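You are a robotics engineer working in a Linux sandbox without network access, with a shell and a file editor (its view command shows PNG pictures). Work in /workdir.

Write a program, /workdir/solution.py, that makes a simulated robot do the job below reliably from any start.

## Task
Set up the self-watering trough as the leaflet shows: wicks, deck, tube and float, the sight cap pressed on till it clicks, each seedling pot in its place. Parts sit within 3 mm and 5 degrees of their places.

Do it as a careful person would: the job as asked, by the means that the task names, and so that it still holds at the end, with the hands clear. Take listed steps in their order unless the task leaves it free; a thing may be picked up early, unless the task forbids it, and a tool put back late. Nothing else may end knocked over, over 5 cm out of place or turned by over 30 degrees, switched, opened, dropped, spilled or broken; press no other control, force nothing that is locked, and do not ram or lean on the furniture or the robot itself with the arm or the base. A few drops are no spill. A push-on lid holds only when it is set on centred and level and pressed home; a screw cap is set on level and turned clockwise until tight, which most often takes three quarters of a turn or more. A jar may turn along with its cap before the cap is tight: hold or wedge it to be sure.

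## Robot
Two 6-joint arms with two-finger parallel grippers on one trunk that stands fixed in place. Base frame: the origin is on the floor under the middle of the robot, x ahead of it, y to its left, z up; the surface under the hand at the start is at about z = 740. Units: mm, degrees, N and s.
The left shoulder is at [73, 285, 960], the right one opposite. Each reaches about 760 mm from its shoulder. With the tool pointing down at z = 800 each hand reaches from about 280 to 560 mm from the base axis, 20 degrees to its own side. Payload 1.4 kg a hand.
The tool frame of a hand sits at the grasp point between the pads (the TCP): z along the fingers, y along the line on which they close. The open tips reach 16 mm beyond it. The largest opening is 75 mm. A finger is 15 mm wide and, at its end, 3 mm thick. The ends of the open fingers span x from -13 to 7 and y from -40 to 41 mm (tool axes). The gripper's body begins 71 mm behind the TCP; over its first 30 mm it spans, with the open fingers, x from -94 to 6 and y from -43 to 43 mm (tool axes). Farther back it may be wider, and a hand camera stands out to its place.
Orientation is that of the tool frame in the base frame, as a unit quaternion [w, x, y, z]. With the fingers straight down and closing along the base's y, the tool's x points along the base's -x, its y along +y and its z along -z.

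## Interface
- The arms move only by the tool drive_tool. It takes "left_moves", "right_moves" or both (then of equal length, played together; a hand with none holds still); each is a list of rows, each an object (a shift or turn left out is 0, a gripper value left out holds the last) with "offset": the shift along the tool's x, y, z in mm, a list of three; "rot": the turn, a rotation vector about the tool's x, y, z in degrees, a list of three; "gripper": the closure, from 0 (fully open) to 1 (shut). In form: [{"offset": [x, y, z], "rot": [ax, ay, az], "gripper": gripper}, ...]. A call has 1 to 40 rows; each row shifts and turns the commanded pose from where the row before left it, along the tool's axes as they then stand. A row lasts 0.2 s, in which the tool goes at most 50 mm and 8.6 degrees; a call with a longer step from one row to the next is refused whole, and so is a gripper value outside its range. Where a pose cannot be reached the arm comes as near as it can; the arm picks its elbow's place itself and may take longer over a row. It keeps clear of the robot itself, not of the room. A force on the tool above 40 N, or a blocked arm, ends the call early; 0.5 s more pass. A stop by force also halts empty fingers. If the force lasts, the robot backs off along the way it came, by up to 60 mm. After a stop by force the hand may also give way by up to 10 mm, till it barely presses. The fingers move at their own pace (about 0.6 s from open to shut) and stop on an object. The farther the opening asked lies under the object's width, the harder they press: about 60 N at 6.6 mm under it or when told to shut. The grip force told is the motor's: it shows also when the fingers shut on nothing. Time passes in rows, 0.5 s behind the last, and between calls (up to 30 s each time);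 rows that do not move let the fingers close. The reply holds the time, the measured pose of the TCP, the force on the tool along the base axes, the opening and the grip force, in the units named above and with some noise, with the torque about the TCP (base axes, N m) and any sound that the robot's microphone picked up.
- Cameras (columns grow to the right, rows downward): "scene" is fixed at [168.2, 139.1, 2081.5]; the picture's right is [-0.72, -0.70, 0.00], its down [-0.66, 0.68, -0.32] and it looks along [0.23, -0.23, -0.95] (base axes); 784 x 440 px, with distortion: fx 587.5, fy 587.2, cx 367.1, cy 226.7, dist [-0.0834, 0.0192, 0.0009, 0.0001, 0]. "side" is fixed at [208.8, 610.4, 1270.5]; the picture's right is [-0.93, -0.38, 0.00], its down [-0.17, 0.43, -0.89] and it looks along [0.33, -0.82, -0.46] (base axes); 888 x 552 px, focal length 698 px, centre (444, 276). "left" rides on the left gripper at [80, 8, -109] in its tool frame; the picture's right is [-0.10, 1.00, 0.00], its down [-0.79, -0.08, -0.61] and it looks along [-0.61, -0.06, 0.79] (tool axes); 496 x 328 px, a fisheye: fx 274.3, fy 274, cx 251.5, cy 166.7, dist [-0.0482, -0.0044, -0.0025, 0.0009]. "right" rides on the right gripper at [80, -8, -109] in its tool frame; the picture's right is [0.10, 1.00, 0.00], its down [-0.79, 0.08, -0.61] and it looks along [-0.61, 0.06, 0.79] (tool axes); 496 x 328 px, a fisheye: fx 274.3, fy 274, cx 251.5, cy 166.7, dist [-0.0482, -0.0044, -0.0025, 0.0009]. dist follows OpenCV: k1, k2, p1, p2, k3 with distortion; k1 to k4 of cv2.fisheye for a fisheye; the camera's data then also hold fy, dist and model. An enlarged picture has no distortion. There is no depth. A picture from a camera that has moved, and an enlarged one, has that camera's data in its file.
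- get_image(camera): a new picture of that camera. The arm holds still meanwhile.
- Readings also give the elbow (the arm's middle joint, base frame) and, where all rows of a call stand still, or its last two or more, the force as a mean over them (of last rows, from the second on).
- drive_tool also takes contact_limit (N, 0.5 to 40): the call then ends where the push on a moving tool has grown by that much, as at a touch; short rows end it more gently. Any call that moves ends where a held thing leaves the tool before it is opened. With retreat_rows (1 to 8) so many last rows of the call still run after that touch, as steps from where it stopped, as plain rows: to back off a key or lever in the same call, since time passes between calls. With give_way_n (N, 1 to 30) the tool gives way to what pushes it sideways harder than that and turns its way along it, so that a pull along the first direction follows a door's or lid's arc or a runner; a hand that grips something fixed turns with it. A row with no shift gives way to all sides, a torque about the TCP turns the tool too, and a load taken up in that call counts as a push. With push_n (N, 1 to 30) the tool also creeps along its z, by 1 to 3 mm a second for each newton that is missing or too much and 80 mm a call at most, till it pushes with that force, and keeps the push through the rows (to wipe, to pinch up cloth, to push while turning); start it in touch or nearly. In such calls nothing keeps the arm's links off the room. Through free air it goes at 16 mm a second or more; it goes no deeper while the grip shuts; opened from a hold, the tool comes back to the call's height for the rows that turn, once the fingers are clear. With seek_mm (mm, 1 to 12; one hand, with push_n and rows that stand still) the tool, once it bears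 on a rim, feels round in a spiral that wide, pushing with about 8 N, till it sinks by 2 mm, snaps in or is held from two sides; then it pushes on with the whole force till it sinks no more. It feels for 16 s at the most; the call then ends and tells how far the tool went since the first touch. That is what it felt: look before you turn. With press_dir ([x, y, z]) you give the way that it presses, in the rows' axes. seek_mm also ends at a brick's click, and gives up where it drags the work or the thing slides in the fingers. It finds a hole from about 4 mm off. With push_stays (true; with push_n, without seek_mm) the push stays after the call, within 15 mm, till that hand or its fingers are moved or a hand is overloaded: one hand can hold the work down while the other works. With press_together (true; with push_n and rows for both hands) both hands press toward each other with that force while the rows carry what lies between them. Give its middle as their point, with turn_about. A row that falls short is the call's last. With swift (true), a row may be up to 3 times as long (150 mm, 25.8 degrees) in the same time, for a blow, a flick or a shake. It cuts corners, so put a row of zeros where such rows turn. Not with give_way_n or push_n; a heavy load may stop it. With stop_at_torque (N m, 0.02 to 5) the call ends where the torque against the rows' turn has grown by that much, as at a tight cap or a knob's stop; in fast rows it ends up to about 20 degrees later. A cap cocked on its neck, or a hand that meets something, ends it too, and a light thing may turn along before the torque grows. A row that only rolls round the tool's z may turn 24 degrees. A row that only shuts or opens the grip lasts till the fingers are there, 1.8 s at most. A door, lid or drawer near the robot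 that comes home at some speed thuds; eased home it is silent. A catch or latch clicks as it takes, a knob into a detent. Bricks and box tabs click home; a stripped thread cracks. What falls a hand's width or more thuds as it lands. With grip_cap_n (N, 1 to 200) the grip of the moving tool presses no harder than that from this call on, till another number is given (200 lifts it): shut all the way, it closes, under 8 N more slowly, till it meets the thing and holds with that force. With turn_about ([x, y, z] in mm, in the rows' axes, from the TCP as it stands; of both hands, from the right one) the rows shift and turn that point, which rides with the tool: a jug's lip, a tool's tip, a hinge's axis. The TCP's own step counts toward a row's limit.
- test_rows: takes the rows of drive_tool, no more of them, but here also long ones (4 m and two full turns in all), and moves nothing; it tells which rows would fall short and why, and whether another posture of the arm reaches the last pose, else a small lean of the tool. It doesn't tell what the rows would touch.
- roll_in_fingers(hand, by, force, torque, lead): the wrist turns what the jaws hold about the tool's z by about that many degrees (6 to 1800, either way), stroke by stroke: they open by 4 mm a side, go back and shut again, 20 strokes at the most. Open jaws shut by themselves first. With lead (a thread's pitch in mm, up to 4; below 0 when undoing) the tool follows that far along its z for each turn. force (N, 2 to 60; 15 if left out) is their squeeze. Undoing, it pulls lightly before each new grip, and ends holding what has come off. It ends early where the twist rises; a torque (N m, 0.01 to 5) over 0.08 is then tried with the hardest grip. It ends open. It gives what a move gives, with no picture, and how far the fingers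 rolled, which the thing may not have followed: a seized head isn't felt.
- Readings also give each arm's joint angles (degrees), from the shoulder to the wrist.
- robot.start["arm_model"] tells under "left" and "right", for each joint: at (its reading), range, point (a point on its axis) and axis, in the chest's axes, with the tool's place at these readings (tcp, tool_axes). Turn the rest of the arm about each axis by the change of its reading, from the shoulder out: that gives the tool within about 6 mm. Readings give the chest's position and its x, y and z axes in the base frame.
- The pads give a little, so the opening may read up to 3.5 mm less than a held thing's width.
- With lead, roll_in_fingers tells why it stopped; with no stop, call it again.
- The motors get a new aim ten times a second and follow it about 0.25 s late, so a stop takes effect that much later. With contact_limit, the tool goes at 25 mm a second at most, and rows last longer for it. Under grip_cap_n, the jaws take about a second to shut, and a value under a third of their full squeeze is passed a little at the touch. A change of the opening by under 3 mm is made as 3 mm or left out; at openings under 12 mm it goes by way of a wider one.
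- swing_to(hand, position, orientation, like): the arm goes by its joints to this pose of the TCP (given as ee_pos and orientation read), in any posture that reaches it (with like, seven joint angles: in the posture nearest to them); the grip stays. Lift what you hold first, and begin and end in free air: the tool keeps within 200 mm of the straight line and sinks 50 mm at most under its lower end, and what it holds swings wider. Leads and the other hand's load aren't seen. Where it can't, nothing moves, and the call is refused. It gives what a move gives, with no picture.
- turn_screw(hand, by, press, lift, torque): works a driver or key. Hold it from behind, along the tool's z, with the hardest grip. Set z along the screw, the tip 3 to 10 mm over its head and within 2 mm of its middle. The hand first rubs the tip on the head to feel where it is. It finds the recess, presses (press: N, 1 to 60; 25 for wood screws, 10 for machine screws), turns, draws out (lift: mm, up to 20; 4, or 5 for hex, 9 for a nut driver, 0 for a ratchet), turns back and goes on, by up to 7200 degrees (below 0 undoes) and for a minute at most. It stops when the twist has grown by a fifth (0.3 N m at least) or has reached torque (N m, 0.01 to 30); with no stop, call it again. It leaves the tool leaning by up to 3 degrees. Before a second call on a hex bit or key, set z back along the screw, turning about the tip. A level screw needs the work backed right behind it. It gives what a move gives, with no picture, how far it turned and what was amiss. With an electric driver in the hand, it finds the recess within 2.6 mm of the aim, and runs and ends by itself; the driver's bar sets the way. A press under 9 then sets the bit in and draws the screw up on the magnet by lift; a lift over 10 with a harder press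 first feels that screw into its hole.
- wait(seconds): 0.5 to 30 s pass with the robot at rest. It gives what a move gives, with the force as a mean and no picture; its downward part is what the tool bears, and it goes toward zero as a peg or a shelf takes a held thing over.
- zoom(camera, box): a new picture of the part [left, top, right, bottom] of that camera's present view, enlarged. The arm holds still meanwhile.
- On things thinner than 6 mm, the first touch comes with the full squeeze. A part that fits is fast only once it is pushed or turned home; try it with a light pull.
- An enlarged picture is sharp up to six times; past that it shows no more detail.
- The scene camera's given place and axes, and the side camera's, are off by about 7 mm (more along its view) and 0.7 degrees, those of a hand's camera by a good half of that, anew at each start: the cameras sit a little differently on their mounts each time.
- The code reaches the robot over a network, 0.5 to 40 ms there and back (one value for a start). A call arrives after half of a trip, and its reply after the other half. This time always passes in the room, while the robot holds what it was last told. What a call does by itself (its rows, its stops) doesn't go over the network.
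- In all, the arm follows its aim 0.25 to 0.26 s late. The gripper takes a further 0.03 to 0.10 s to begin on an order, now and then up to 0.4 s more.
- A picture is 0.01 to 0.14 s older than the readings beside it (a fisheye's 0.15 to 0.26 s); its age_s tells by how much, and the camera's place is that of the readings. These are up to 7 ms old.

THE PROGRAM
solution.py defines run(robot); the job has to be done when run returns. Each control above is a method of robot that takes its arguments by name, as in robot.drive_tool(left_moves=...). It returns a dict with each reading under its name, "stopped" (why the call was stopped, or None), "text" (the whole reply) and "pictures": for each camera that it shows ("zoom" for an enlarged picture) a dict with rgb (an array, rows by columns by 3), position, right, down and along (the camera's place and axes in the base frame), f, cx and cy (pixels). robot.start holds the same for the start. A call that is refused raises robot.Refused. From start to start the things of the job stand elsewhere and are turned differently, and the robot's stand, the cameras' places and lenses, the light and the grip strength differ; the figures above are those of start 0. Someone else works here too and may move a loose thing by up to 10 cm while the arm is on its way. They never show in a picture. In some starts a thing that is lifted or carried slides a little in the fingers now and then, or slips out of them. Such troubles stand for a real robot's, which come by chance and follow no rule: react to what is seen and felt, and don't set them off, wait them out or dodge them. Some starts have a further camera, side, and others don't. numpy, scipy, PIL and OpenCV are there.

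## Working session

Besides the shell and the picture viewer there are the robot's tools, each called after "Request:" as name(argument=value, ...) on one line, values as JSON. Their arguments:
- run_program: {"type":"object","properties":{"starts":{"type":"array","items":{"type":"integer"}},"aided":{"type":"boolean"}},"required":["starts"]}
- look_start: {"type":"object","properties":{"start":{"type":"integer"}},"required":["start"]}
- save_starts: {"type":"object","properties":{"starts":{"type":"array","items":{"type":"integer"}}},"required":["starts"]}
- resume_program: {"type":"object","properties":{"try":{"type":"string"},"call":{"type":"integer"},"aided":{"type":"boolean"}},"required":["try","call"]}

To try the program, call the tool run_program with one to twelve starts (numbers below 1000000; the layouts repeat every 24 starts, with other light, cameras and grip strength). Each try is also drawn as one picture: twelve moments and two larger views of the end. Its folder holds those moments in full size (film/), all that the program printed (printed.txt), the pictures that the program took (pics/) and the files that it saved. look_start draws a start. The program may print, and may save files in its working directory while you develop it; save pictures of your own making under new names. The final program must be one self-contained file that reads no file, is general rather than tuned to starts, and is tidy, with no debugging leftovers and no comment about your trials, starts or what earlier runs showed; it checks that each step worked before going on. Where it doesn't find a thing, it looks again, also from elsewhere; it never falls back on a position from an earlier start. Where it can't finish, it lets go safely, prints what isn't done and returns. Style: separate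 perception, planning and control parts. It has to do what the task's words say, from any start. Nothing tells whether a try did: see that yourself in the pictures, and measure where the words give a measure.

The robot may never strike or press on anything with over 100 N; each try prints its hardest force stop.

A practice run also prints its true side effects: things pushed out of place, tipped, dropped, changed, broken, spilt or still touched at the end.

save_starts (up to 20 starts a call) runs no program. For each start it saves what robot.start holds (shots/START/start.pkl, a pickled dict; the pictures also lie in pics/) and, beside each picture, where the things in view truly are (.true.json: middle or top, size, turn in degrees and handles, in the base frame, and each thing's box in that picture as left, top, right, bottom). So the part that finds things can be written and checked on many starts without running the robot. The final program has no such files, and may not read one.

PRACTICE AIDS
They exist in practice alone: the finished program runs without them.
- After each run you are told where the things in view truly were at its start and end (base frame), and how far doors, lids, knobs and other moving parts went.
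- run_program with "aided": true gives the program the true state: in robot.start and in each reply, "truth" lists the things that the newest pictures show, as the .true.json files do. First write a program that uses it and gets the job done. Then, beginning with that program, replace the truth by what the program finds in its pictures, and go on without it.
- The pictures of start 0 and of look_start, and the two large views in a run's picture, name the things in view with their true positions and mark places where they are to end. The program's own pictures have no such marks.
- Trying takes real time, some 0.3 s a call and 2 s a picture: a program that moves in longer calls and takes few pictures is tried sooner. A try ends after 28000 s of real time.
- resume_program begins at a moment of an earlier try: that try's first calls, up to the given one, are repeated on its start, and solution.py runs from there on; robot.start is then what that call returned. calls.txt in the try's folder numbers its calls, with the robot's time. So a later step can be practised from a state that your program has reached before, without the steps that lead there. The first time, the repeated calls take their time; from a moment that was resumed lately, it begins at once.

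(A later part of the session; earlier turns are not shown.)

```bash
cd /workdir; cat > dev/plotlay.py <<'E'
import pickle, json, glob, numpy as np, cv2
def truth(s):
    T={}
    for f in glob.glob(f'shots/{s}/pics/*.true.json'):
        for t in json.load(open(f))['things']:
            T[(t['name'],tuple(t['centre']))]=t
    return list(T.values())
if __name__=='__main__':
  tiles=[]
  for s in range(24):
    st=pickle.load(open(f'shots/{s}/start.pkl','rb'))
    im=np.full((240,400,3),255,np.uint8)
    k=0.28
    def P(x,y): return (int(200-y*k),int(235-x*k))
    for sy in (300,-300):
        cv2.circle(im,P(60,sy),4,(0,0,0),-1)
        cv2.circle(im,P(60,sy),int(560*k),(200,200,200),1)
    for t in truth(s):
        n=t['name']; c=t['centre']; sz=t['size']; a=np.radians(t['yaw'])
        col=(160,160,160)
        for w,cc in {'watering':(0,120,0),'wick':(0,0,200),'deck':(200,0,200),'tube':(0,0,0),'float':(0,100,255),'pink':(200,130,255),'yellow':(0,200,230),'blue':(255,0,0),'sight':(200,200,0),'block':(0,150,200)}.items():
            if w in n: col=cc
        if t['tilt']>45: sz=[sz[0],sz[2],sz[1]]
        u=np.array([np.cos(a),np.sin(a)]);v=np.array([-u[1],u[0]])
        pts=[P(*(np.array(c[:2])+i*u*sz[0]/2+j*v*sz[1]/2)) for i,j in[(1,1),(1,-1),(-1,-1),(-1,1)]]
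        cv2.polylines(im,[np.array(pts)],True,col,1)
        if 'watering' in n or 'deck' in n: cv2.circle(im,P(*(np.array(c[:2])+u*sz[0]*0.4)),3,col,-1)
    cv2.putText(im,f"{s} {'side' if 'side' in st['pictures'] else ''}",(5,15),0,0.5,(0,0,0))
    cv2.rectangle(im,(0,0),(399,239),(0,0,0))
    tiles.append(im)
  cv2.imwrite('v/lay.png',np.vstack([np.hstack(tiles[i:i+4]) for i in range(0,24,4)]))
E
python3 dev/plotlay.py; python3 dev/layouts.py | grep -E "==|watering|deck|sight" | tail -44; python3 dev/layouts.py | awk '{print $1,$2}' | sort | uniq -c | sort -rn | head -20
```

```text
== 13 ['scene', 'right', 'left', 'side'] L [314.1, 110.7, 973.8] R [333.5, -211.2, 973.8] chest [-0.0, 0.1, 960.0] scene [ 783.9  -64.4 1753.9] 502.9
    pot deck [510.0, 262.0, 754.0] [258.0, 68.0, 29.0] -177.0 0 [740.0, 769.0]
    sight cap [407.0, 123.0, 755.0] [30.0, 30.0, 50.0] -113.0 92 [738.0, 771.0]
    watering trough [559.0, -11.0, 771.0] [270.0, 80.0, 62.0] -119.0 0 [740.0, 802.0]
== 14 ['scene', 'right', 'left', 'side'] L [272.3, -16.4, 973.8] R [257.8, -354.3, 974.0] chest [-0.1, 0.0, 960.1] scene [  79.2   -5.6 1765.5] 572.2
    pot deck [550.0, 129.0, 754.0] [258.0, 68.0, 29.0] -99.0 0 [740.0, 769.0]
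    sight cap [267.0, -421.0, 755.0] [30.0, 30.0, 50.0] 8.0 92 [738.0, 771.0]
    watering trough [568.0, -158.0, 771.0] [270.0, 80.0, 62.0] -94.0 0 [740.0, 802.0]
== 15 ['scene', 'right', 'left', 'side'] L [264.8, 70.3, 972.8] R [220.7, -503.5, 972.5] chest [0.1, -0.1, 960.0] scene [ 212.7 -164.2 1808.7] 507.9
    pot deck [482.0, 161.0, 754.0] [258.0, 68.0, 29.0] 156.0 0 [740.0, 769.0]
    sight cap [561.0, -322.0, 755.0] [30.0, 30.0, 50.0] -67.0 92 [738.0, 771.0]
    watering trough [574.0, -131.0, 771.0] [270.0, 80.0, 62.0] -95.0 0 [740.0, 802.0]
== 16 ['scene', 'right', 'left', 'side'] L [273.7, 24.2, 974.8] R [320.1, -230.4, 998.6] chest [0.1, -0.0, 960.1] scene [  -8.   176.8 2060.4] 587.5
    pot deck [405.0, 130.0, 754.0] [258.0, 68.0, 29.0] -136.0 0 [740.0, 769.0]
    sight cap [406.0, -181.0, 755.0] [30.0, 30.0, 50.0] 123.0 92 [738.0, 771.0]
    watering trough [523.0, -150.0, 771.0] [270.0, 80.0, 62.0] -87.0 0 [740.0, 802.0]
== 17 ['scene', 'right', 'left', 'side'] L [264.6, 70.3, 973.4] R [238.8, -488.6, 1012.1] chest [-0.0, 0.1, 960.0] scene [  56.4 -196.9 2138.7] 587.5
    pot deck [509.0, 217.0, 754.0] [258.0, 68.0, 29.0] 76.0 0 [740.0, 769.0]
    sight cap [345.0, 35.0, 755.0] [30.0, 30.0, 50.0] -56.0 92 [738.0, 771.0]
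    watering trough [580.0, -103.0, 771.0] [270.0, 80.0, 62.0] -95.0 0 [740.0, 802.0]
== 18 ['scene', 'right', 'left', 'side'] L [314.9, 348.3, 970.5] R [309.5, -455.3, 973.3] chest [-0.1, -0.0, 960.0] scene [  88.9  -31.4 1809.8] 587.5
    pot deck [525.0, 66.0, 754.0] [258.0, 68.0, 29.0] 43.0 0 [740.0, 769.0]
    sight cap [371.0, -546.0, 755.0] [30.0, 30.0, 50.0] -59.0 92 [738.0, 771.0]
    watering trough [615.0, -338.0, 771.0] [270.0, 80.0, 62.0] -91.0 0 [740.0, 802.0]
== 19 ['scene', 'right', 'left', 'side'] L [296.9, 405.0, 970.4] R [343.6, -326.7, 973.8] chest [-0.1, 0.0, 960.0] scene [ 293.9 -247.1 1849.4] 456.5
    pot deck [571.0, 164.0, 754.0] [258.0, 68.0, 29.0] 3.0 0 [740.0, 769.0]
    sight cap [374.0, -48.0, 755.0] [30.0, 30.0, 50.0] 62.0 92 [738.0, 771.0]
    watering trough [675.0, -133.0, 771.0] [270.0, 80.0, 62.0] 97.0 0 [740.0, 802.0]
== 20 ['scene', 'right', 'left', 'side'] L [266.4, 59.0, 974.3] R [211.0, -513.5, 971.9] chest [0.0, 0.1, 960.0] scene [ 273.3 -219.9 1814.9] 545.4
    pot deck [516.0, 127.0, 754.0] [258.0, 68.0, 29.0] 120.0 0 [740.0, 769.0]
    sight cap [365.0, -165.0, 755.0] [30.0, 30.0, 50.0] 104.0 92 [738.0, 771.0]
    watering trough [664.0, -156.0, 771.0] [270.0, 80.0, 62.0] -90.0 0 [740.0, 802.0]
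== 21 ['scene', 'right', 'left', 'side'] L [273.8, 13.2, 995.2] R [293.6, -264.8, 973.0] chest [0.1, 0.1, 960.1] scene [ 284.9  -51.2 1859.9] 474.2
    pot deck [499.0, 184.0, 754.0] [258.0, 68.0, 29.0] 117.0 0 [740.0, 769.0]
    sight cap [669.0, -257.0, 755.0] [30.0, 30.0, 50.0] -118.0 92 [738.0, 771.0]
    watering trough [588.0, -140.0, 771.0] [270.0, 80.0, 62.0] -90.0 0 [740.0, 802.0]
== 22 ['scene', 'right', 'left', 'side'] L [268.1, -46.7, 974.4] R [303.8, -312.2, 1016.2] chest [0.2, 0.1, 959.9] scene [ 276.2  -35.7 1729.5] 473.9
    pot deck [395.0, 2.0, 754.0] [258.0, 68.0, 29.0] -170.0 0 [740.0, 769.0]
    sight cap [575.0, -317.0, 755.0] [30.0, 30.0, 50.0] 94.0 92 [738.0, 771.0]
    watering trough [488.0, -240.0, 771.0] [270.0, 80.0, 62.0] -90.0 0 [740.0, 802.0]
== 23 ['scene', 'right', 'left', 'side'] L [273.5, 8.3, 975.2] R [279.9, -277.6, 995.4] chest [-0.1, 0.0, 959.9] scene [ 287.7   95.5 1781.9] 503.7
    pot deck [537.0, 92.0, 754.0] [258.0, 68.0, 29.0] -14.0 0 [740.0, 769.0]
    sight cap [356.0, -139.0, 755.0] [30.0, 30.0, 50.0] -34.0 92 [738.0, 771.0]
    watering trough [578.0, -163.0, 771.0] [270.0, 80.0, 62.0] 94.0 0 [740.0, 802.0]
     72 clay wick
     24 yellow seedling
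     24 watering trough
     24 sight cap
     24 pot deck
     24 pink seedling
     24 level tube
     24 level float
     24 blue seedling
     22 parts block
     12 other: [('filter
     12 other: [('address
      2 trough leaflet
      1 == 9
      1 == 8
      1 == 7
      1 == 6
      1 == 5
      1 == 4
      1 == 3Traceback (most recent call last):
  File "/workdir/dev/plotlay.py", line 19, in <module>
    n=t['name']; c=t['centre']; sz=t['size']; a=np.radians(t['yaw'])
                                   ~^^^^^^^^
KeyError: 'size'
```

View /workdir/v/lay.png

```text
The path /workdir/v/lay.png does not exist. Please provide a valid path.
```

```bash
cd /workdir; sed -i "s/        n=t\['name'\]; c=/        if 'size' not in t: print(t); continue\n        n=t['name']; c=/" dev/plotlay.py; python3 dev/plotlay.py
```

```text
{'name': 'plant carton right bottom flap', 'centre': [436.0, 635.0, 744.0], 'handles': [[406.0, 659.0, 744.0]], 'moves': 'turns', 'axis': [0.0, 1.0, -0.03], 'pivot': [474.0, 635.0, 744.0], 'now': -0.0, 'shut_open': [90.0, 0.0], 'box': [363, 113, 445, 162]}
{'name': 'plant carton back bottom flap', 'centre': [382.0, 520.0, 751.0], 'handles': [[352.0, 484.0, 751.0]], 'moves': 'turns', 'axis': [0.0, -1.0, 0.0], 'pivot': [420.0, 520.0, 751.0], 'now': 0.0, 'shut_open': [90.0, 0.0], 'box': [304, 70, 445, 132]}
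{'name': 'plant carton right wall', 'centre': [476.0, 485.0, 744.0], 'moves': 'turns', 'axis': [-1.0, 0.0, 0.0], 'pivot': [476.0, 560.0, 743.0], 'now': 2.0, 'shut_open': [90.0, 0.0]}
{'name': 'plant carton back wall', 'centre': [476.0, 520.0, 751.0], 'moves': 'turns', 'axis': [-1.0, 0.0, 0.0], 'pivot': [476.0, 410.0, 749.0], 'now': 178.0, 'shut_open': [90.0, 0.0], 'box': [297, 120, 432, 184]}
{'name': 'plant carton right bottom flap', 'centre': [436.0, 635.0, 744.0], 'handles': [[406.0, 659.0, 744.0]], 'moves': 'turns', 'axis': [0.0, 1.0, -0.03], 'pivot': [474.0, 635.0, 744.0], 'now': -0.0, 'shut_open': [90.0, 0.0], 'box': [362, 101, 442, 159]}
```

View /workdir/v/lay.png

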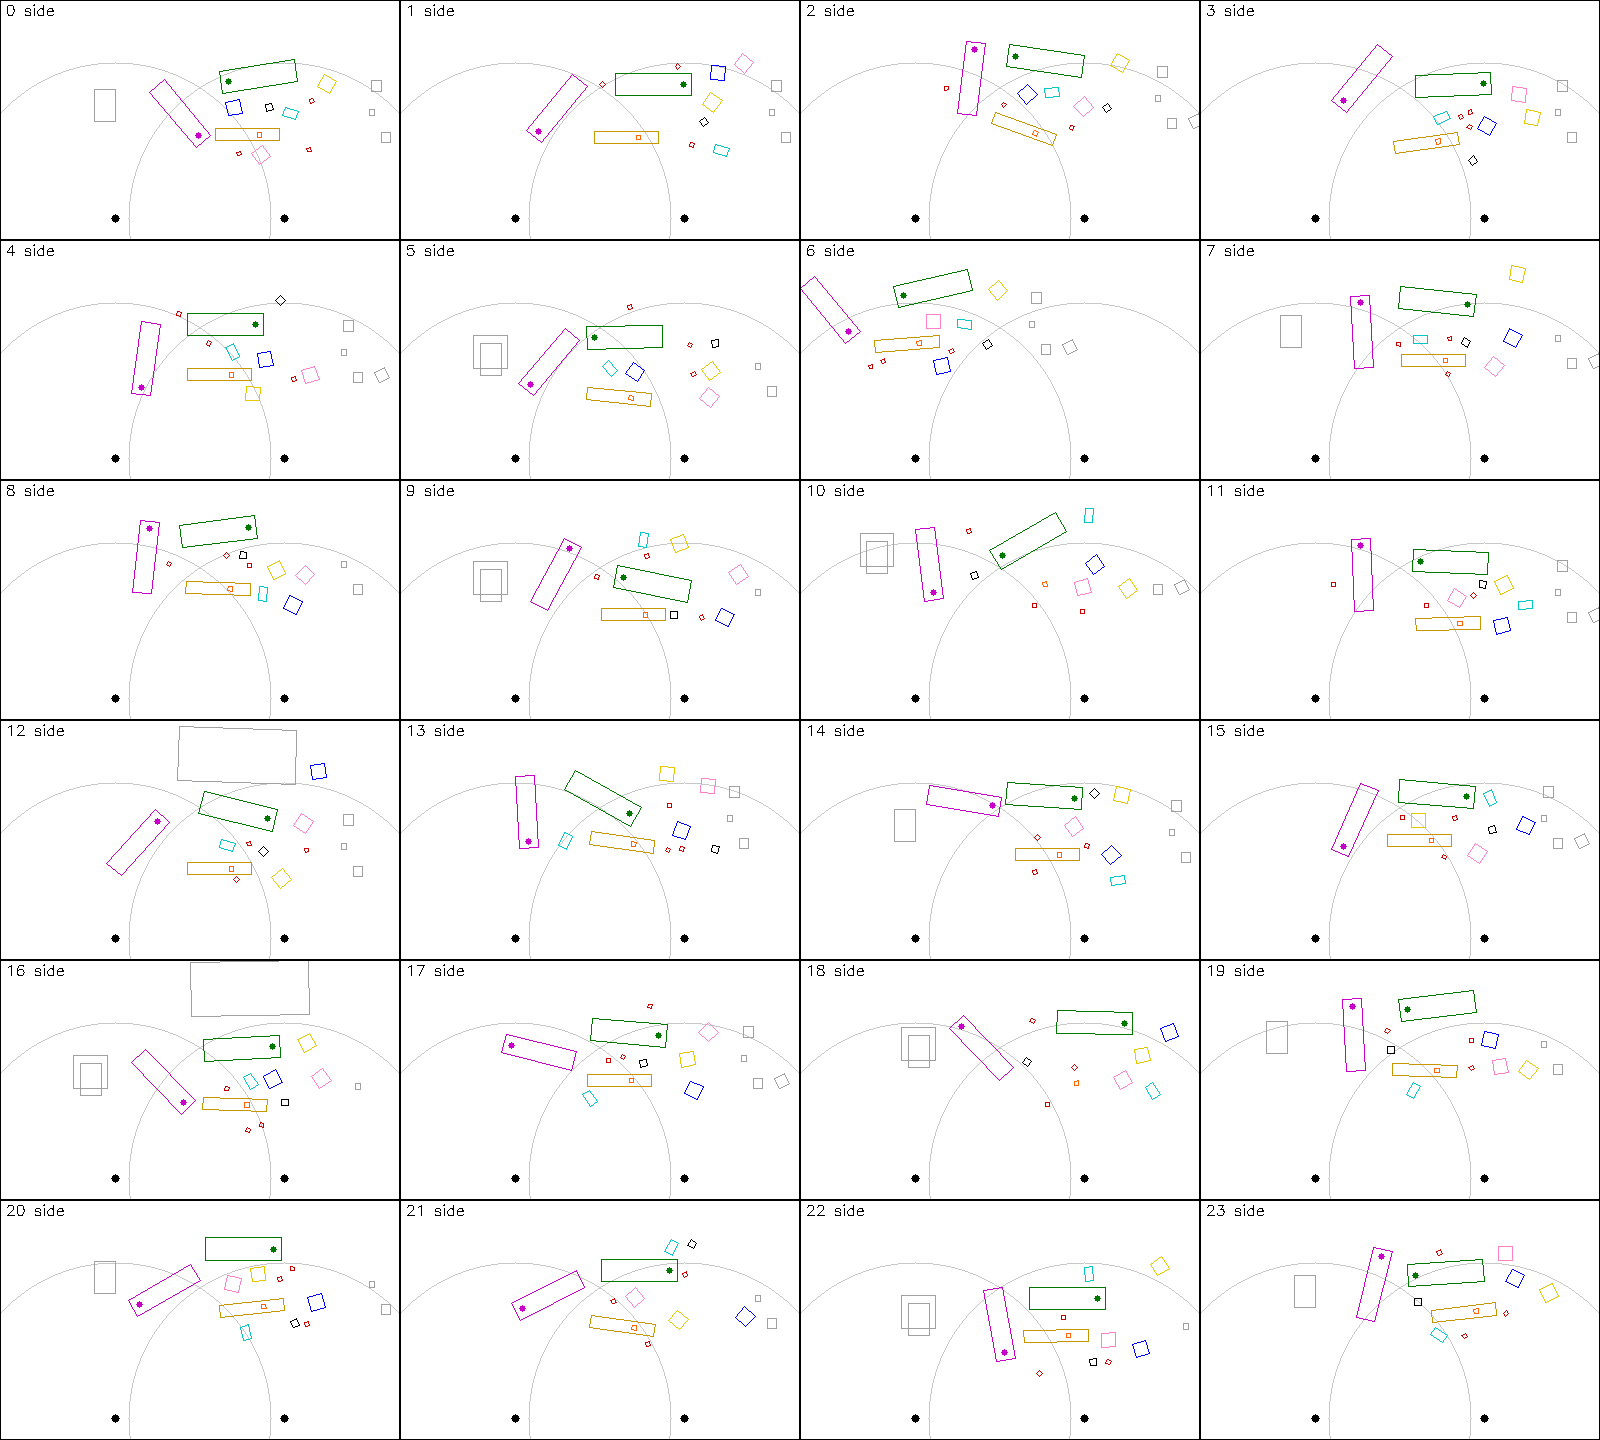

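```bash
cd /workdir; cat > dev/mont.py <<'E'
import pickle, numpy as np, cv2, sys
cam=sys.argv[1]; ss=[int(a) for a in sys.argv[3:]]
ims=[]
for s in ss:
    st=pickle.load(open(f'shots/{s}/start.pkl','rb'))
    im=st['pictures'][cam]['rgb'][:,:,::-1].copy()
    cv2.putText(im,str(s),(5,25),0,0.9,(0,0,255),2)
    ims.append(im)
n=int(sys.argv[2])
cv2.imwrite('v/m.png',np.vstack([np.hstack(ims[i:i+n]) for i in range(0,len(ims),n)]))
E
python3 dev/mont.py scene 2 1 2 3 6 9 13
cat > solution.py <<'E'
import numpy as np, pickle, cv2
def proj(p,X):
    d=np.array(X,float)-p['position']
    z=d@p['along']
    return p['cx']+p['f']*(d@p['right'])/z, p['cy']+p['f']*(d@p['down'])/z
def run(robot):
    st=robot.start
    out={}
    def z(cam,box,name):
        r=robot.zoom(camera=cam,box=[int(b) for b in box])
        p=r['pictures']['zoom']; out[name]=p
        print(name,{a:(b.shape if a=='rgb' else b) for a,b in p.items()})
    z('side',[80,90,410,410],'leaf')
    z('side',[110,170,260,280],'l1')
    z('side',[230,120,380,230],'l2')
    z('side',[150,240,300,380],'l3')
    z('side',[260,200,410,320],'l4')
    z('side',[360,230,510,380],'tr')
    z('side',[490,250,650,400],'parts')
    z('scene',[150,40,370,240],'sleaf')
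    z('scene',[290,140,410,260],'str')
    z('scene',[380,180,480,280],'sparts')
    z('scene',[0,0,784,440],'sfull')
    print(r['text'])
E
```

```text
(no output)
```

View /workdir/v/m.png

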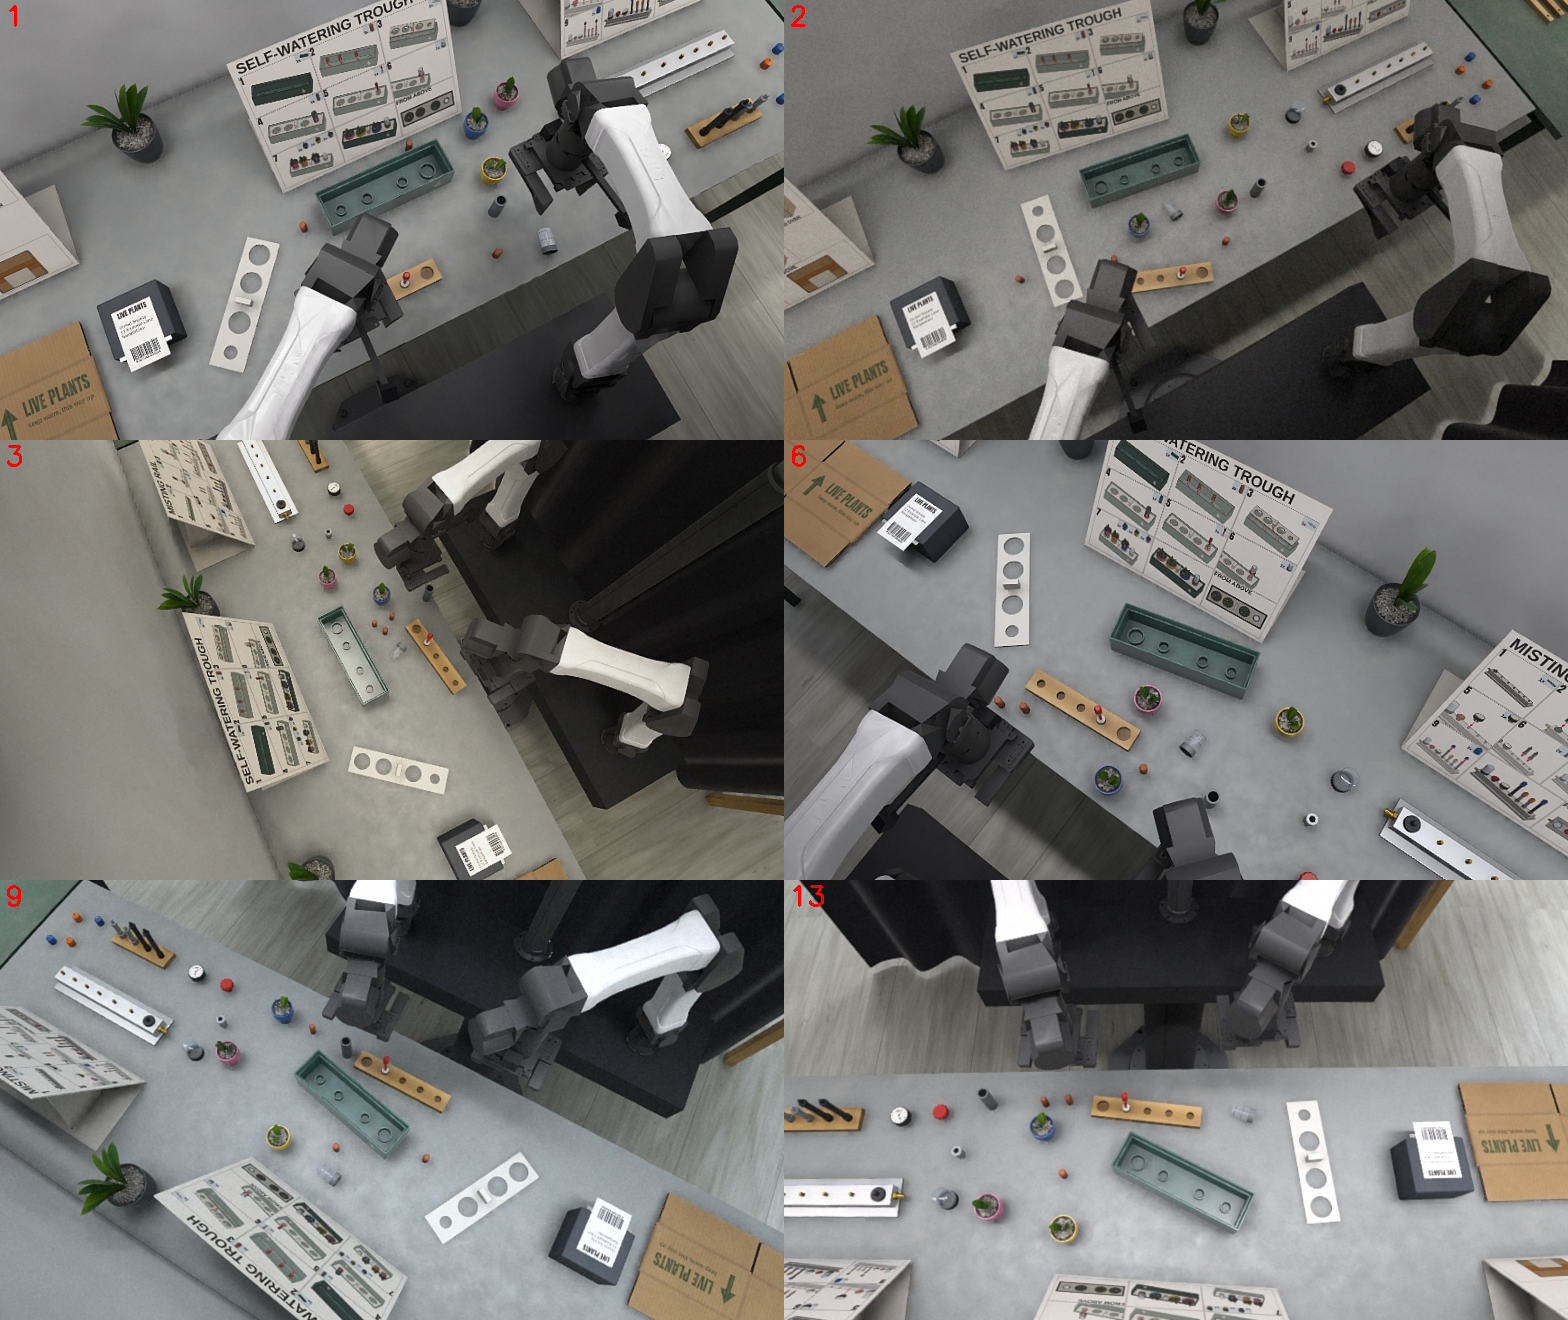

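Request:
run_program(starts=[0], aided=true)

```text
start 0: the program crashed; ended at 0 s after 11 calls; force stops 0; side effects: none; picture: runs/003_start0/film.png
truly, at the start (base frame, mm): watering trough middle [565.0, -209.0, 771.0], turned 99.0 degrees; clay wick middle [480.0, -399.0, 758.0], turned 22.0 degrees; clay wick middle [291.0, -140.0, 758.0], turned -75.0 degrees; clay wick middle [305.0, -390.0, 758.0], turned 104.0 degrees; pot deck middle [433.0, 70.0, 754.0], turned -140.0 degrees; level tube middle [456.0, -248.0, 775.0], turned -76.0 degrees; level float middle [358.0, -213.0, 789.0], turned -90.0 degrees; pink seedling pot middle [286.0, -218.0, 787.0], turned -53.0 degrees; yellow seedling pot middle [540.0, -454.0, 787.0], turned -31.0 degrees; blue seedling pot middle [455.0, -121.0, 787.0], turned -169.0 degrees; sight cap middle [434.0, -324.0, 755.0], turned -20.0 degrees; parts block middle [358.0, -170.0, 748.0], turned -90.0 degrees; filter screen middle [438.0, -615.0, 757.0], turned -90.0 degrees; valve wheel middle [348.0, -665.0, 753.0], turned -90.0 degrees; filter bowl middle [533.0, -630.0, 767.0], turned -90.0 degrees; address label middle [463.0, 340.0, 815.0], turned -90.0 degrees
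truly, at the end (base frame, mm): watering trough middle [565.0, -209.0, 771.0], turned 99.0 degrees; clay wick middle [480.0, -399.0, 758.0], turned 22.0 degrees; clay wick middle [291.0, -140.0, 758.0], turned -75.0 degrees; clay wick middle [305.0, -390.0, 758.0], turned 104.0 degrees; pot deck middle [433.0, 70.0, 754.0], turned -140.0 degrees; level tube middle [456.0, -248.0, 775.0], turned -76.0 degrees; level float middle [358.0, -213.0, 789.0], turned -90.0 degrees; pink seedling pot middle [286.0, -218.0, 787.0], turned -53.0 degrees; yellow seedling pot middle [540.0, -454.0, 787.0], turned -31.0 degrees; blue seedling pot middle [455.0, -121.0, 787.0], turned -169.0 degrees; sight cap middle [434.0, -324.0, 755.0], turned -20.0 degrees; parts block middle [358.0, -170.0, 748.0], turned -90.0 degrees; filter screen middle [438.0, -615.0, 757.0], turned -90.0 degrees; valve wheel middle [348.0, -665.0, 753.0], turned -90.0 degrees; filter bowl middle [533.0, -630.0, 767.0], turned -90.0 degrees; address label middle [463.0, 340.0, 815.0], turned -90.0 degrees
y': 782.8, 'age_s': 0.031, 'rgb': (552, 888, 3)}
l3 {'position': array([ 208.8,  610.4, 1270.5]), 'right': array([-0.9267, -0.3757,  0.    ]), 'down': array([-0.174 ,  0.4291, -0.8863]), 'along': array([ 0.333 , -0.8214, -0.463 ]), 'f': 2754.2, 'cx': 1307.5, 'cy': 141.9, 'age_s': 0.038, 'rgb': (552, 888, 3)}
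l4 {'position': array([ 208.8,  610.4, 1270.5]), 'right': array([-0.9267, -0.3757,  0.    ]), 'down': array([-0.174 ,  0.4291, -0.8863]), 'along': array([ 0.333 , -0.8214, -0.463 ]), 'f': 3213.3, 'cx': 945.4, 'cy': 349.6, 'age_s': 0.034, 'rgb': (552, 888, 3)}
tr {'position': array([ 208.8,  610.4, 1270.5]), 'right': array([-0.9267, -0.3757,  0.    ]), 'down': array([-0.174 ,  0.4291, -0.8863]), 'along': array([ 0.333 , -0.8214, -0.463 ]), 'f': 2570.6, 'cx': 477.1, 'cy': 169.3, 'age_s': 0.041, 'rgb': (552, 888, 3)}
parts {'position': array([ 208.8,  610.4, 1270.5]), 'right': array([-0.9267, -0.3757,  0.    ]), 'down': array([-0.174 ,  0.4291, -0.8863]), 'along': array([ 0.333 , -0.8214, -0.463 ]), 'f': 2570.6, 'cx': -19.7, 'cy': 95.7, 'age_s': 0.048, 'rgb': (552, 888, 3)}
sleaf {'position': array([ 168.2,  139.1, 2081.5]), 'right': array([-0.7159, -0.6982,  0.    ]), 'down': array([-0.6604,  0.6772, -0.3245]), 'along': array([ 0.2266, -0.2323, -0.9459]), 'f': 1276.1, 'cx': 629.4, 'cy': 414.2, 'age_s': 0.036, 'rgb': (443, 784, 3)}
str {'position': array([ 168.2,  139.1, 2081.5]), 'right': array([-0.7159, -0.6982,  0.    ]), 'down': array([-0.6604,  0.6772, -0.3245]), 'along': array([ 0.2266, -0.2323, -0.9459]), 'f': 2162.4, 'cx': 455.3, 'cy': 320.6, 'age_s': 0.032, 'rgb': (443, 784, 3)}
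sparts {'position': array([ 168.2,  139.1, 2081.5]), 'right': array([-0.7159, -0.6982,  0.    ]), 'down': array([-0.6604,  0.6772, -0.3245]), 'along': array([ 0.2266, -0.2323, -0.9459]), 'f': 2593.7, 'cx': 113.4, 'cy': 207.2, 'age_s': 0.029, 'rgb': (443, 784, 3)}
sfull {'position': array([ 168.2,  139.1, 2081.5]), 'right': array([-0.7159, -0.6982,  0.    ]), 'down': array([-0.6604,  0.6772, -0.3245]), 'along': array([ 0.2266, -0.2323, -0.9459]), 'f': 559.6, 'cx': 365.6, 'cy': 229.0, 'age_s': 0.036, 'rgb': (443, 784, 3)}
Traceback (most recent call last):
  File "solution.py", line 24, in run
    print(r['text'])
          ^
NameError: name 'r' is not defined
```

```bash
cd /workdir; ls runs/003_start0 runs/003_start0/pics; cat runs/003_start0/calls.txt
```

```text
runs/003_start0:
calls.txt
film
film.png
pics
printed.txt
solution.py

runs/003_start0/pics:
000_left.json
000_left.png
000_right.json
000_right.png
000_scene.json
000_scene.png
000_side.json
000_side.png
001_zoom.json
001_zoom.png
002_zoom.json
002_zoom.png
003_zoom.json
003_zoom.png
004_zoom.json
004_zoom.png
005_zoom.json
005_zoom.png
006_zoom.json
006_zoom.png
007_zoom.json
007_zoom.png
008_zoom.json
008_zoom.png
009_zoom.json
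009_zoom.png
010_zoom.json
010_zoom.png
011_zoom.json
011_zoom.png
1 0.1 s zoom
2 0.1 s zoom
3 0.1 s zoom
4 0.2 s zoom
5 0.2 s zoom
6 0.2 s zoom
7 0.3 s zoom
8 0.3 s zoom
9 0.4 s zoom
10 0.4 s zoom
11 0.4 s zoom
```

View /workdir/runs/003_start0/pics/001_zoom.png

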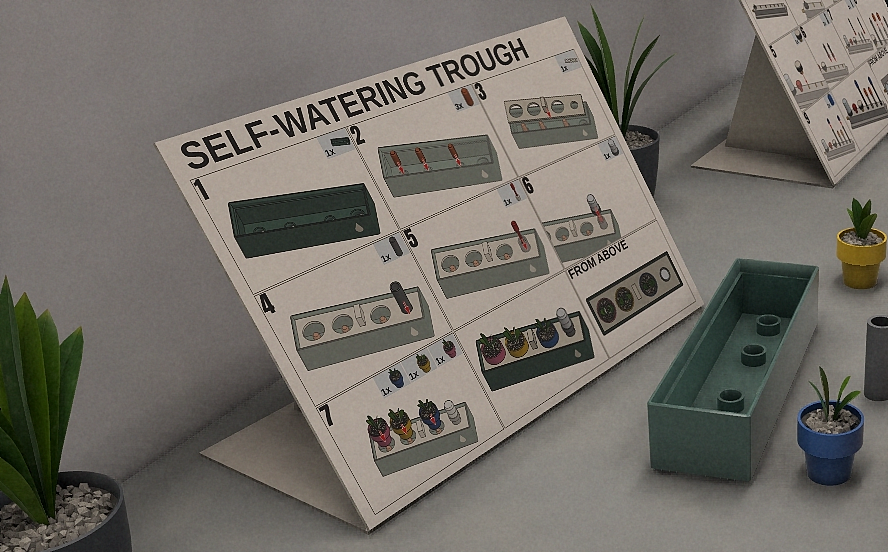

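```bash
cd /workdir; cat > dev/cat.py <<'E'
import sys, cv2, numpy as np
# usage: cat.py out ncol scale files...
out,n,sc=sys.argv[1],int(sys.argv[2]),float(sys.argv[3])
ims=[]
for f in sys.argv[4:]:
    im=cv2.imread(f)
    if sc!=1: im=cv2.resize(im,None,fx=sc,fy=sc,interpolation=cv2.INTER_AREA if sc<1 else cv2.INTER_CUBIC)
    cv2.putText(im,f.split('/')[-1][:-4],(3,14),0,0.45,(0,255,255),1)
    ims.append(im)
h=max(i.shape[0] for i in ims); w=max(i.shape[1] for i in ims)
ims=[cv2.copyMakeBorder(i,0,h-i.shape[0],0,w-i.shape[1],0) for i in ims]
while len(ims)%n: ims.append(np.zeros((h,w,3),np.uint8))
cv2.imwrite(out,np.vstack([np.hstack(ims[i:i+n]) for i in range(0,len(ims),n)]))
E
P=runs/003_start0/pics; python3 dev/cat.py v/a.png 2 1 $P/002_zoom.png $P/003_zoom.png $P/004_zoom.png $P/005_zoom.png;  python3 dev/cat.py v/b.png 2 1 $P/006_zoom.png $P/007_zoom.png $P/009_zoom.png $P/010_zoom.png
```

```text
(no output)
```

View /workdir/v/a.png

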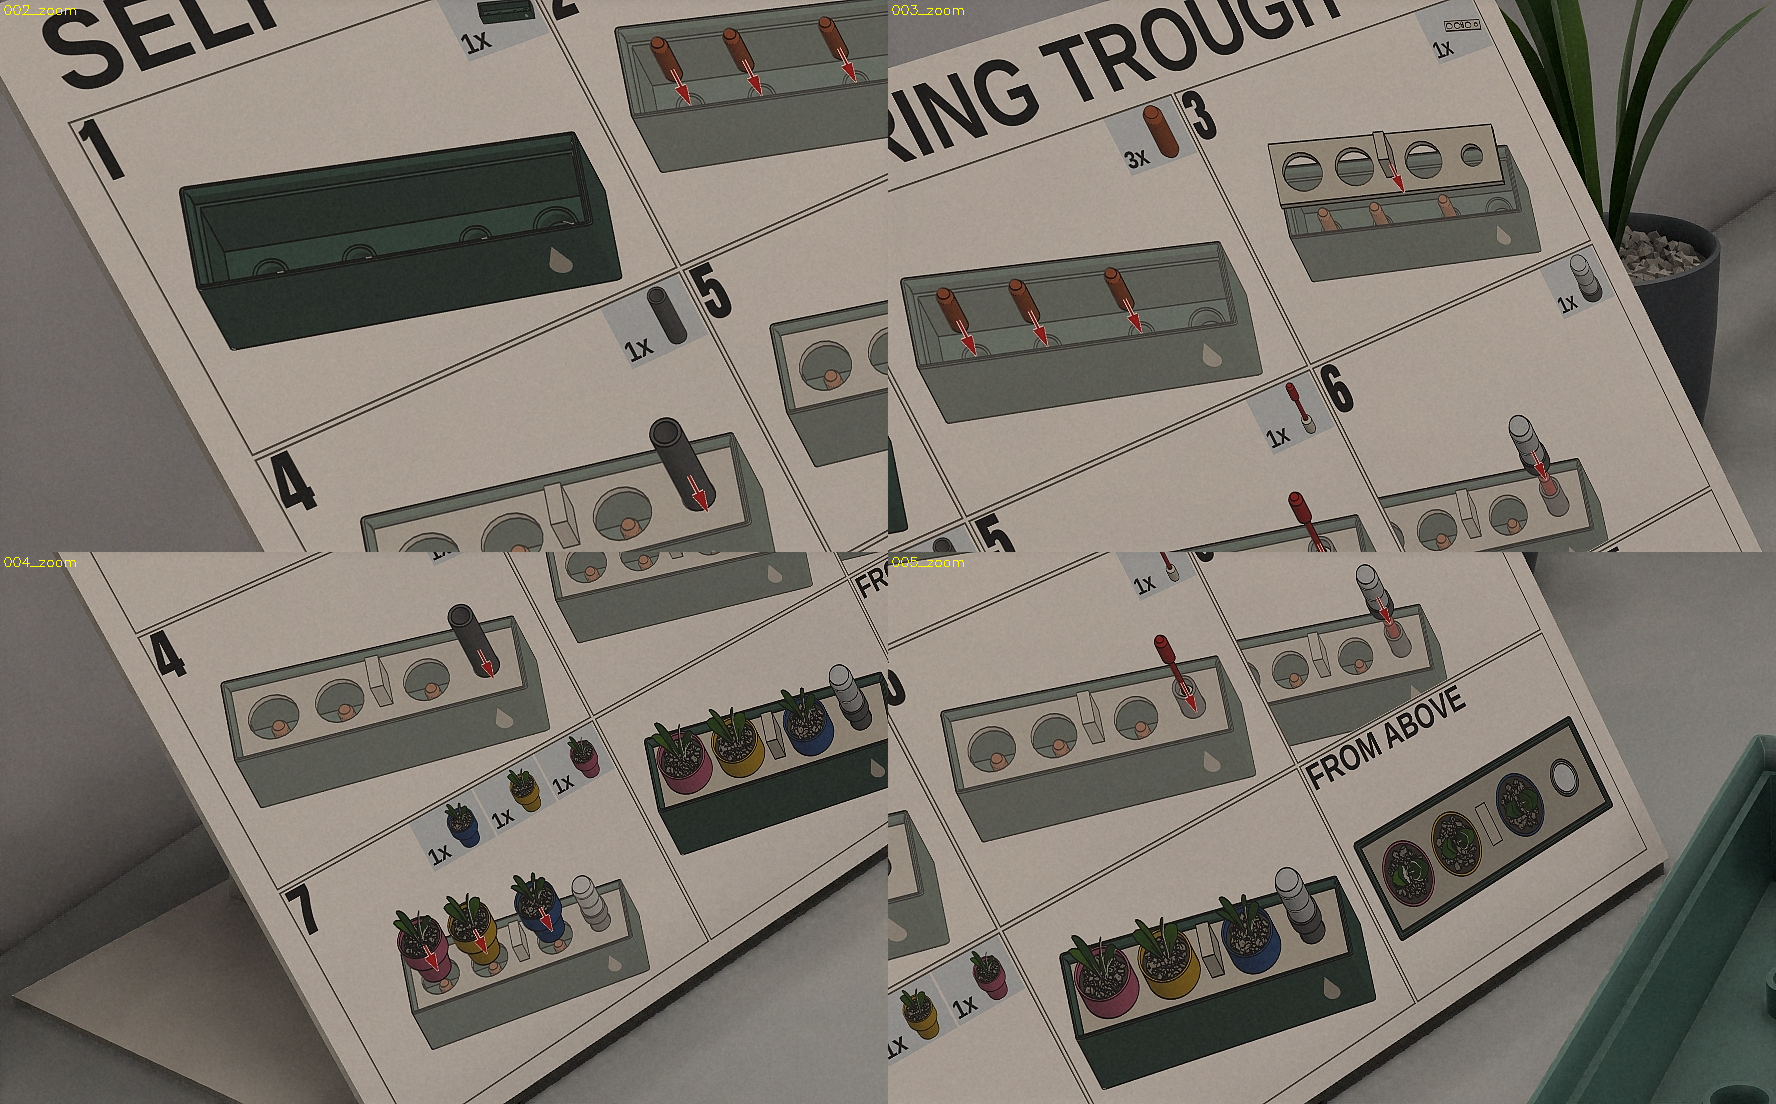

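View /workdir/v/b.png

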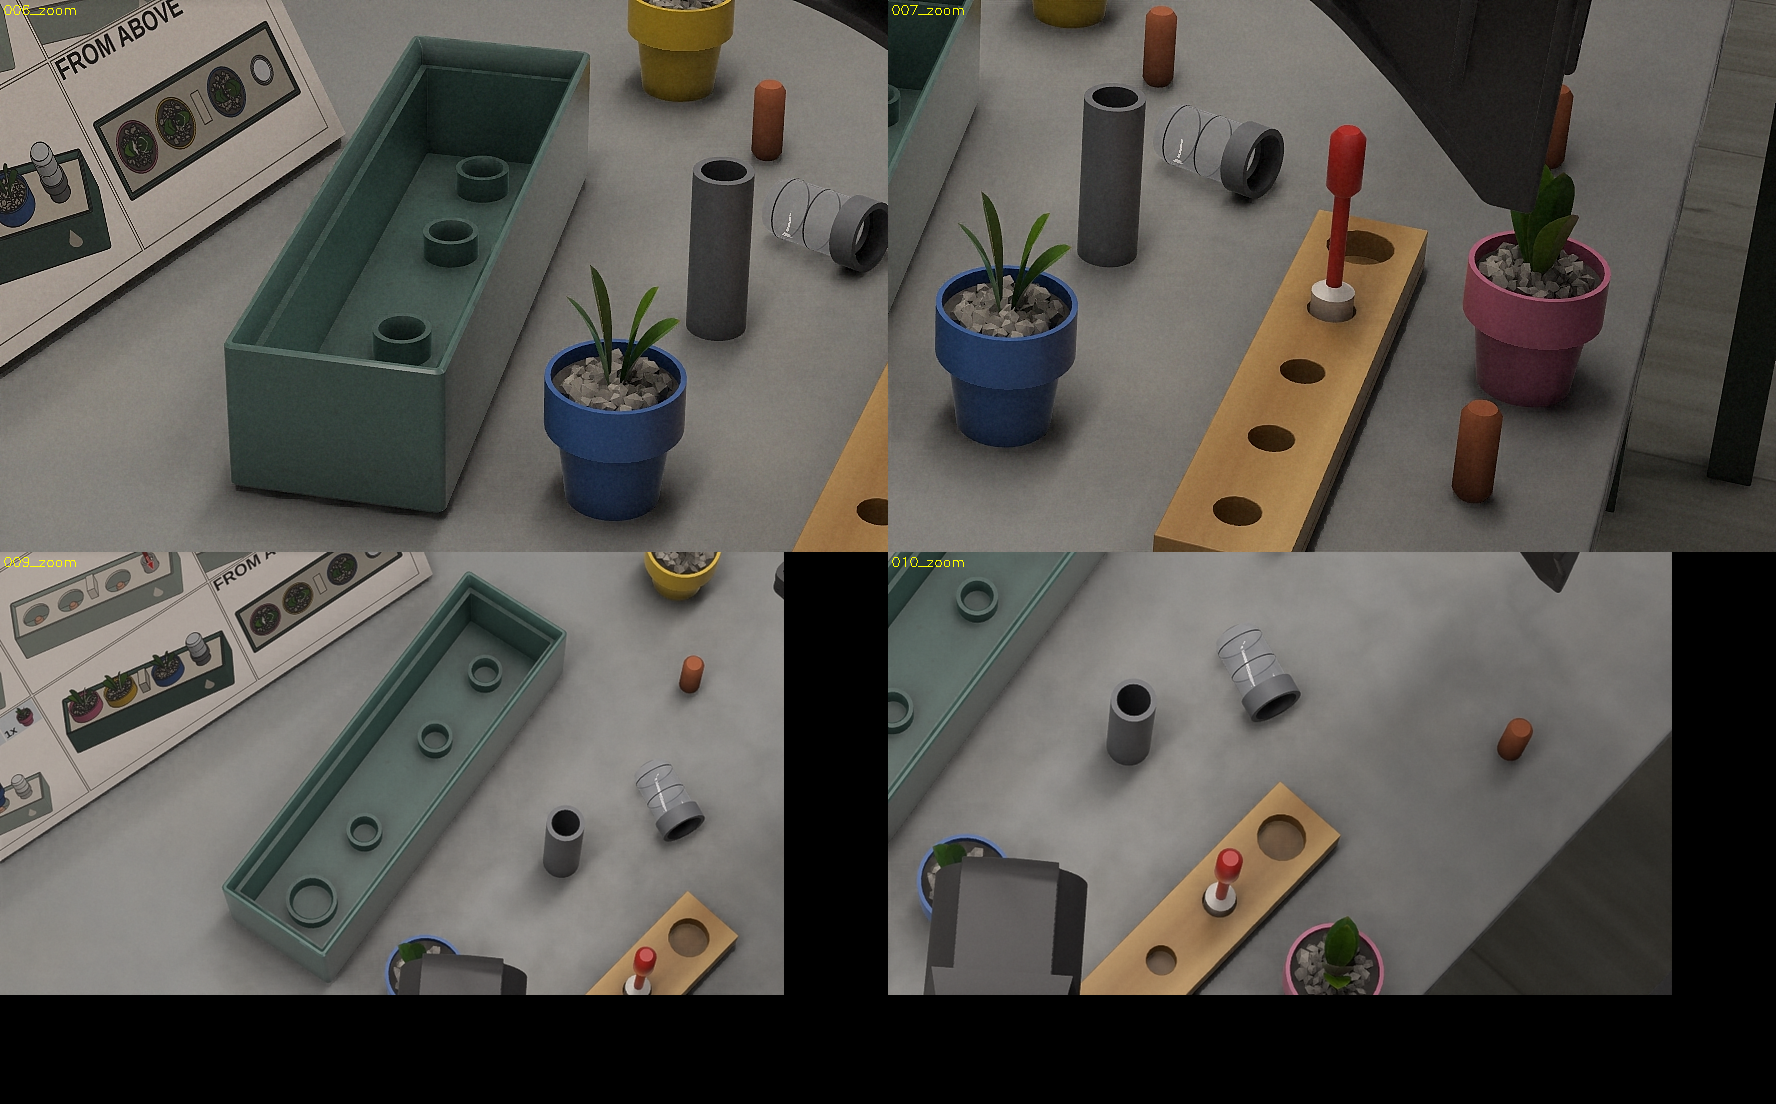

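```bash
cd /workdir; cat > dev/common.py <<'E'
import pickle, json, glob, numpy as np, cv2
def truth(s):
    T={}
    for f in glob.glob(f'/workdir/shots/{s}/pics/*.true.json'):
        for t in json.load(open(f))['things']:
            T[(t['name'],tuple(t['centre']))]=t
    return list(T.values())
def start(s): return pickle.load(open(f'/workdir/shots/{s}/start.pkl','rb'))
def loadpic(base):
    p=json.load(open(base+'.json'))
    for k in ('position','right','down','along','dist'):
        if k in p: p[k]=np.array(p[k],float)
    p['rgb']=cv2.imread(base+'.png')[:,:,::-1].copy()
    return p
def proj(p,X):
    X=np.atleast_2d(np.array(X,float)); d=X-p['position']
    x,y,z=d@p['right'],d@p['down'],d@p['along']
    fy=p.get('fy',p['f'])
    if p.get('model')=='fisheye':
        r=np.hypot(x,y); th=np.arctan2(r,z); k=p['dist']
        t=th*(1+k[0]*th**2+k[1]*th**4+k[2]*th**6+k[3]*th**8)
        u,v=t*x/np.maximum(r,1e-9),t*y/np.maximum(r,1e-9)
    else:
        u,v=x/z,y/z
        if 'dist' in p:
            k1,k2,p1,p2,k3=p['dist']; r2=u*u+v*v; s=1+k1*r2+k2*r2**2+k3*r2**3
            u,v=u*s+2*p1*u*v+p2*(r2+2*u*u), v*s+p1*(r2+2*v*v)+2*p2*u*v
    return np.stack([p['cx']+p['f']*u,p['cy']+fy*v],1)
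E
cat > dev/leaf.py <<'E'
import sys; sys.path.insert(0,'dev')
from common import *
ims=[]
for s in range(24):
    st=start(s); im=st['pictures']['side']['rgb'][:,:,::-1]
    print(s,st['pictures']['side']['position'],st['pictures']['side']['along'],st['pictures']['side']['f'], im.shape)
    im=cv2.resize(im,None,fx=.45,fy=.45,interpolation=cv2.INTER_AREA)
    cv2.putText(im,str(s),(5,25),0,0.9,(0,0,255),2); ims.append(im)
cv2.imwrite('v/m.png',np.vstack([np.hstack(ims[i:i+4]) for i in range(0,24,4)]))
E
python3 dev/leaf.py
```

```text
0 [ 208.8  610.4 1270.5] [ 0.333  -0.8214 -0.463 ] 698.5 (552, 888, 3)
1 [  83.2  714.9 1110.9] [ 0.3639 -0.8946 -0.2595] 758.3 (552, 888, 3)
2 [ 447.4  676.8 1240.7] [ 0.0244 -0.8931 -0.4492] 678.9 (552, 888, 3)
3 [  -54.9 -1260.8  1354.2] [ 0.4096  0.8344 -0.3688] 758.3 (552, 888, 3)
4 [ 245.2 1073.2 1248.3] [ 0.1414 -0.9398 -0.311 ] 758.3 (552, 888, 3)
5 [ -61.4 -791.7 1225.5] [ 0.4519  0.7756 -0.4407] 758.3 (552, 888, 3)
6 [ -37.1 1024.2 1294.4] [ 0.6033 -0.6786 -0.419 ] 758.3 (552, 888, 3)
7 [ 199.3  637.8 1208.6] [ 0.2876 -0.8721 -0.3959] 727.8 (552, 888, 3)
8 [ 144.  -830.9 1190.5] [ 0.4246  0.8321 -0.3567] 758.3 (552, 888, 3)
9 [-207.  -731.4 1268.2] [ 0.6909  0.5878 -0.4209] 758.3 (552, 888, 3)
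10 [-177.4 -762.  1081.4] [ 0.671   0.7137 -0.2011] 758.3 (552, 888, 3)
11 [ 196.7 -975.2 1173.6] [ 0.2682  0.8969 -0.3516] 745.2 (552, 888, 3)
12 [  32.7  769.2 1217.2] [ 0.3459 -0.8618 -0.3711] 758.3 (552, 888, 3)
13 [ -16.1 -794.2 1111.1] [ 0.5858  0.7511 -0.3043] 758.3 (552, 888, 3)
14 [ 175.4 -914.6 1237.6] [ 0.2651  0.8546 -0.4465] 682.5 (552, 888, 3)
15 [  58.3  690.6 1066.5] [ 0.5114 -0.8313 -0.2178] 758.3 (552, 888, 3)
16 [ 208.6 -949.3 1108.3] [ 0.2437  0.934  -0.2612] 758.3 (552, 888, 3)
17 [ 353.7  780.  1277.9] [ 0.1443 -0.8815 -0.4495] 751.6 (552, 888, 3)
18 [  304.1 -1042.8  1226.3] [ 0.164   0.8805 -0.4447] 690.3 (552, 888, 3)
19 [ 265.8 -949.9 1154.2] [ 0.1991  0.9233 -0.3286] 747.4 (552, 888, 3)
20 [ 146.2 1046.4 1238.1] [ 0.2667 -0.9228 -0.2779] 758.3 (552, 888, 3)
21 [ 127.1 -986.9 1144.4] [ 0.349   0.8853 -0.3073] 758.3 (552, 888, 3)
22 [ 306.3  541.5 1106.9] [ 0.1293 -0.947  -0.2942] 703.7 (552, 888, 3)
23 [   13.7 -1292.7  1417.3] [ 0.3537  0.8377 -0.4162] 758.3 (552, 888, 3)
```

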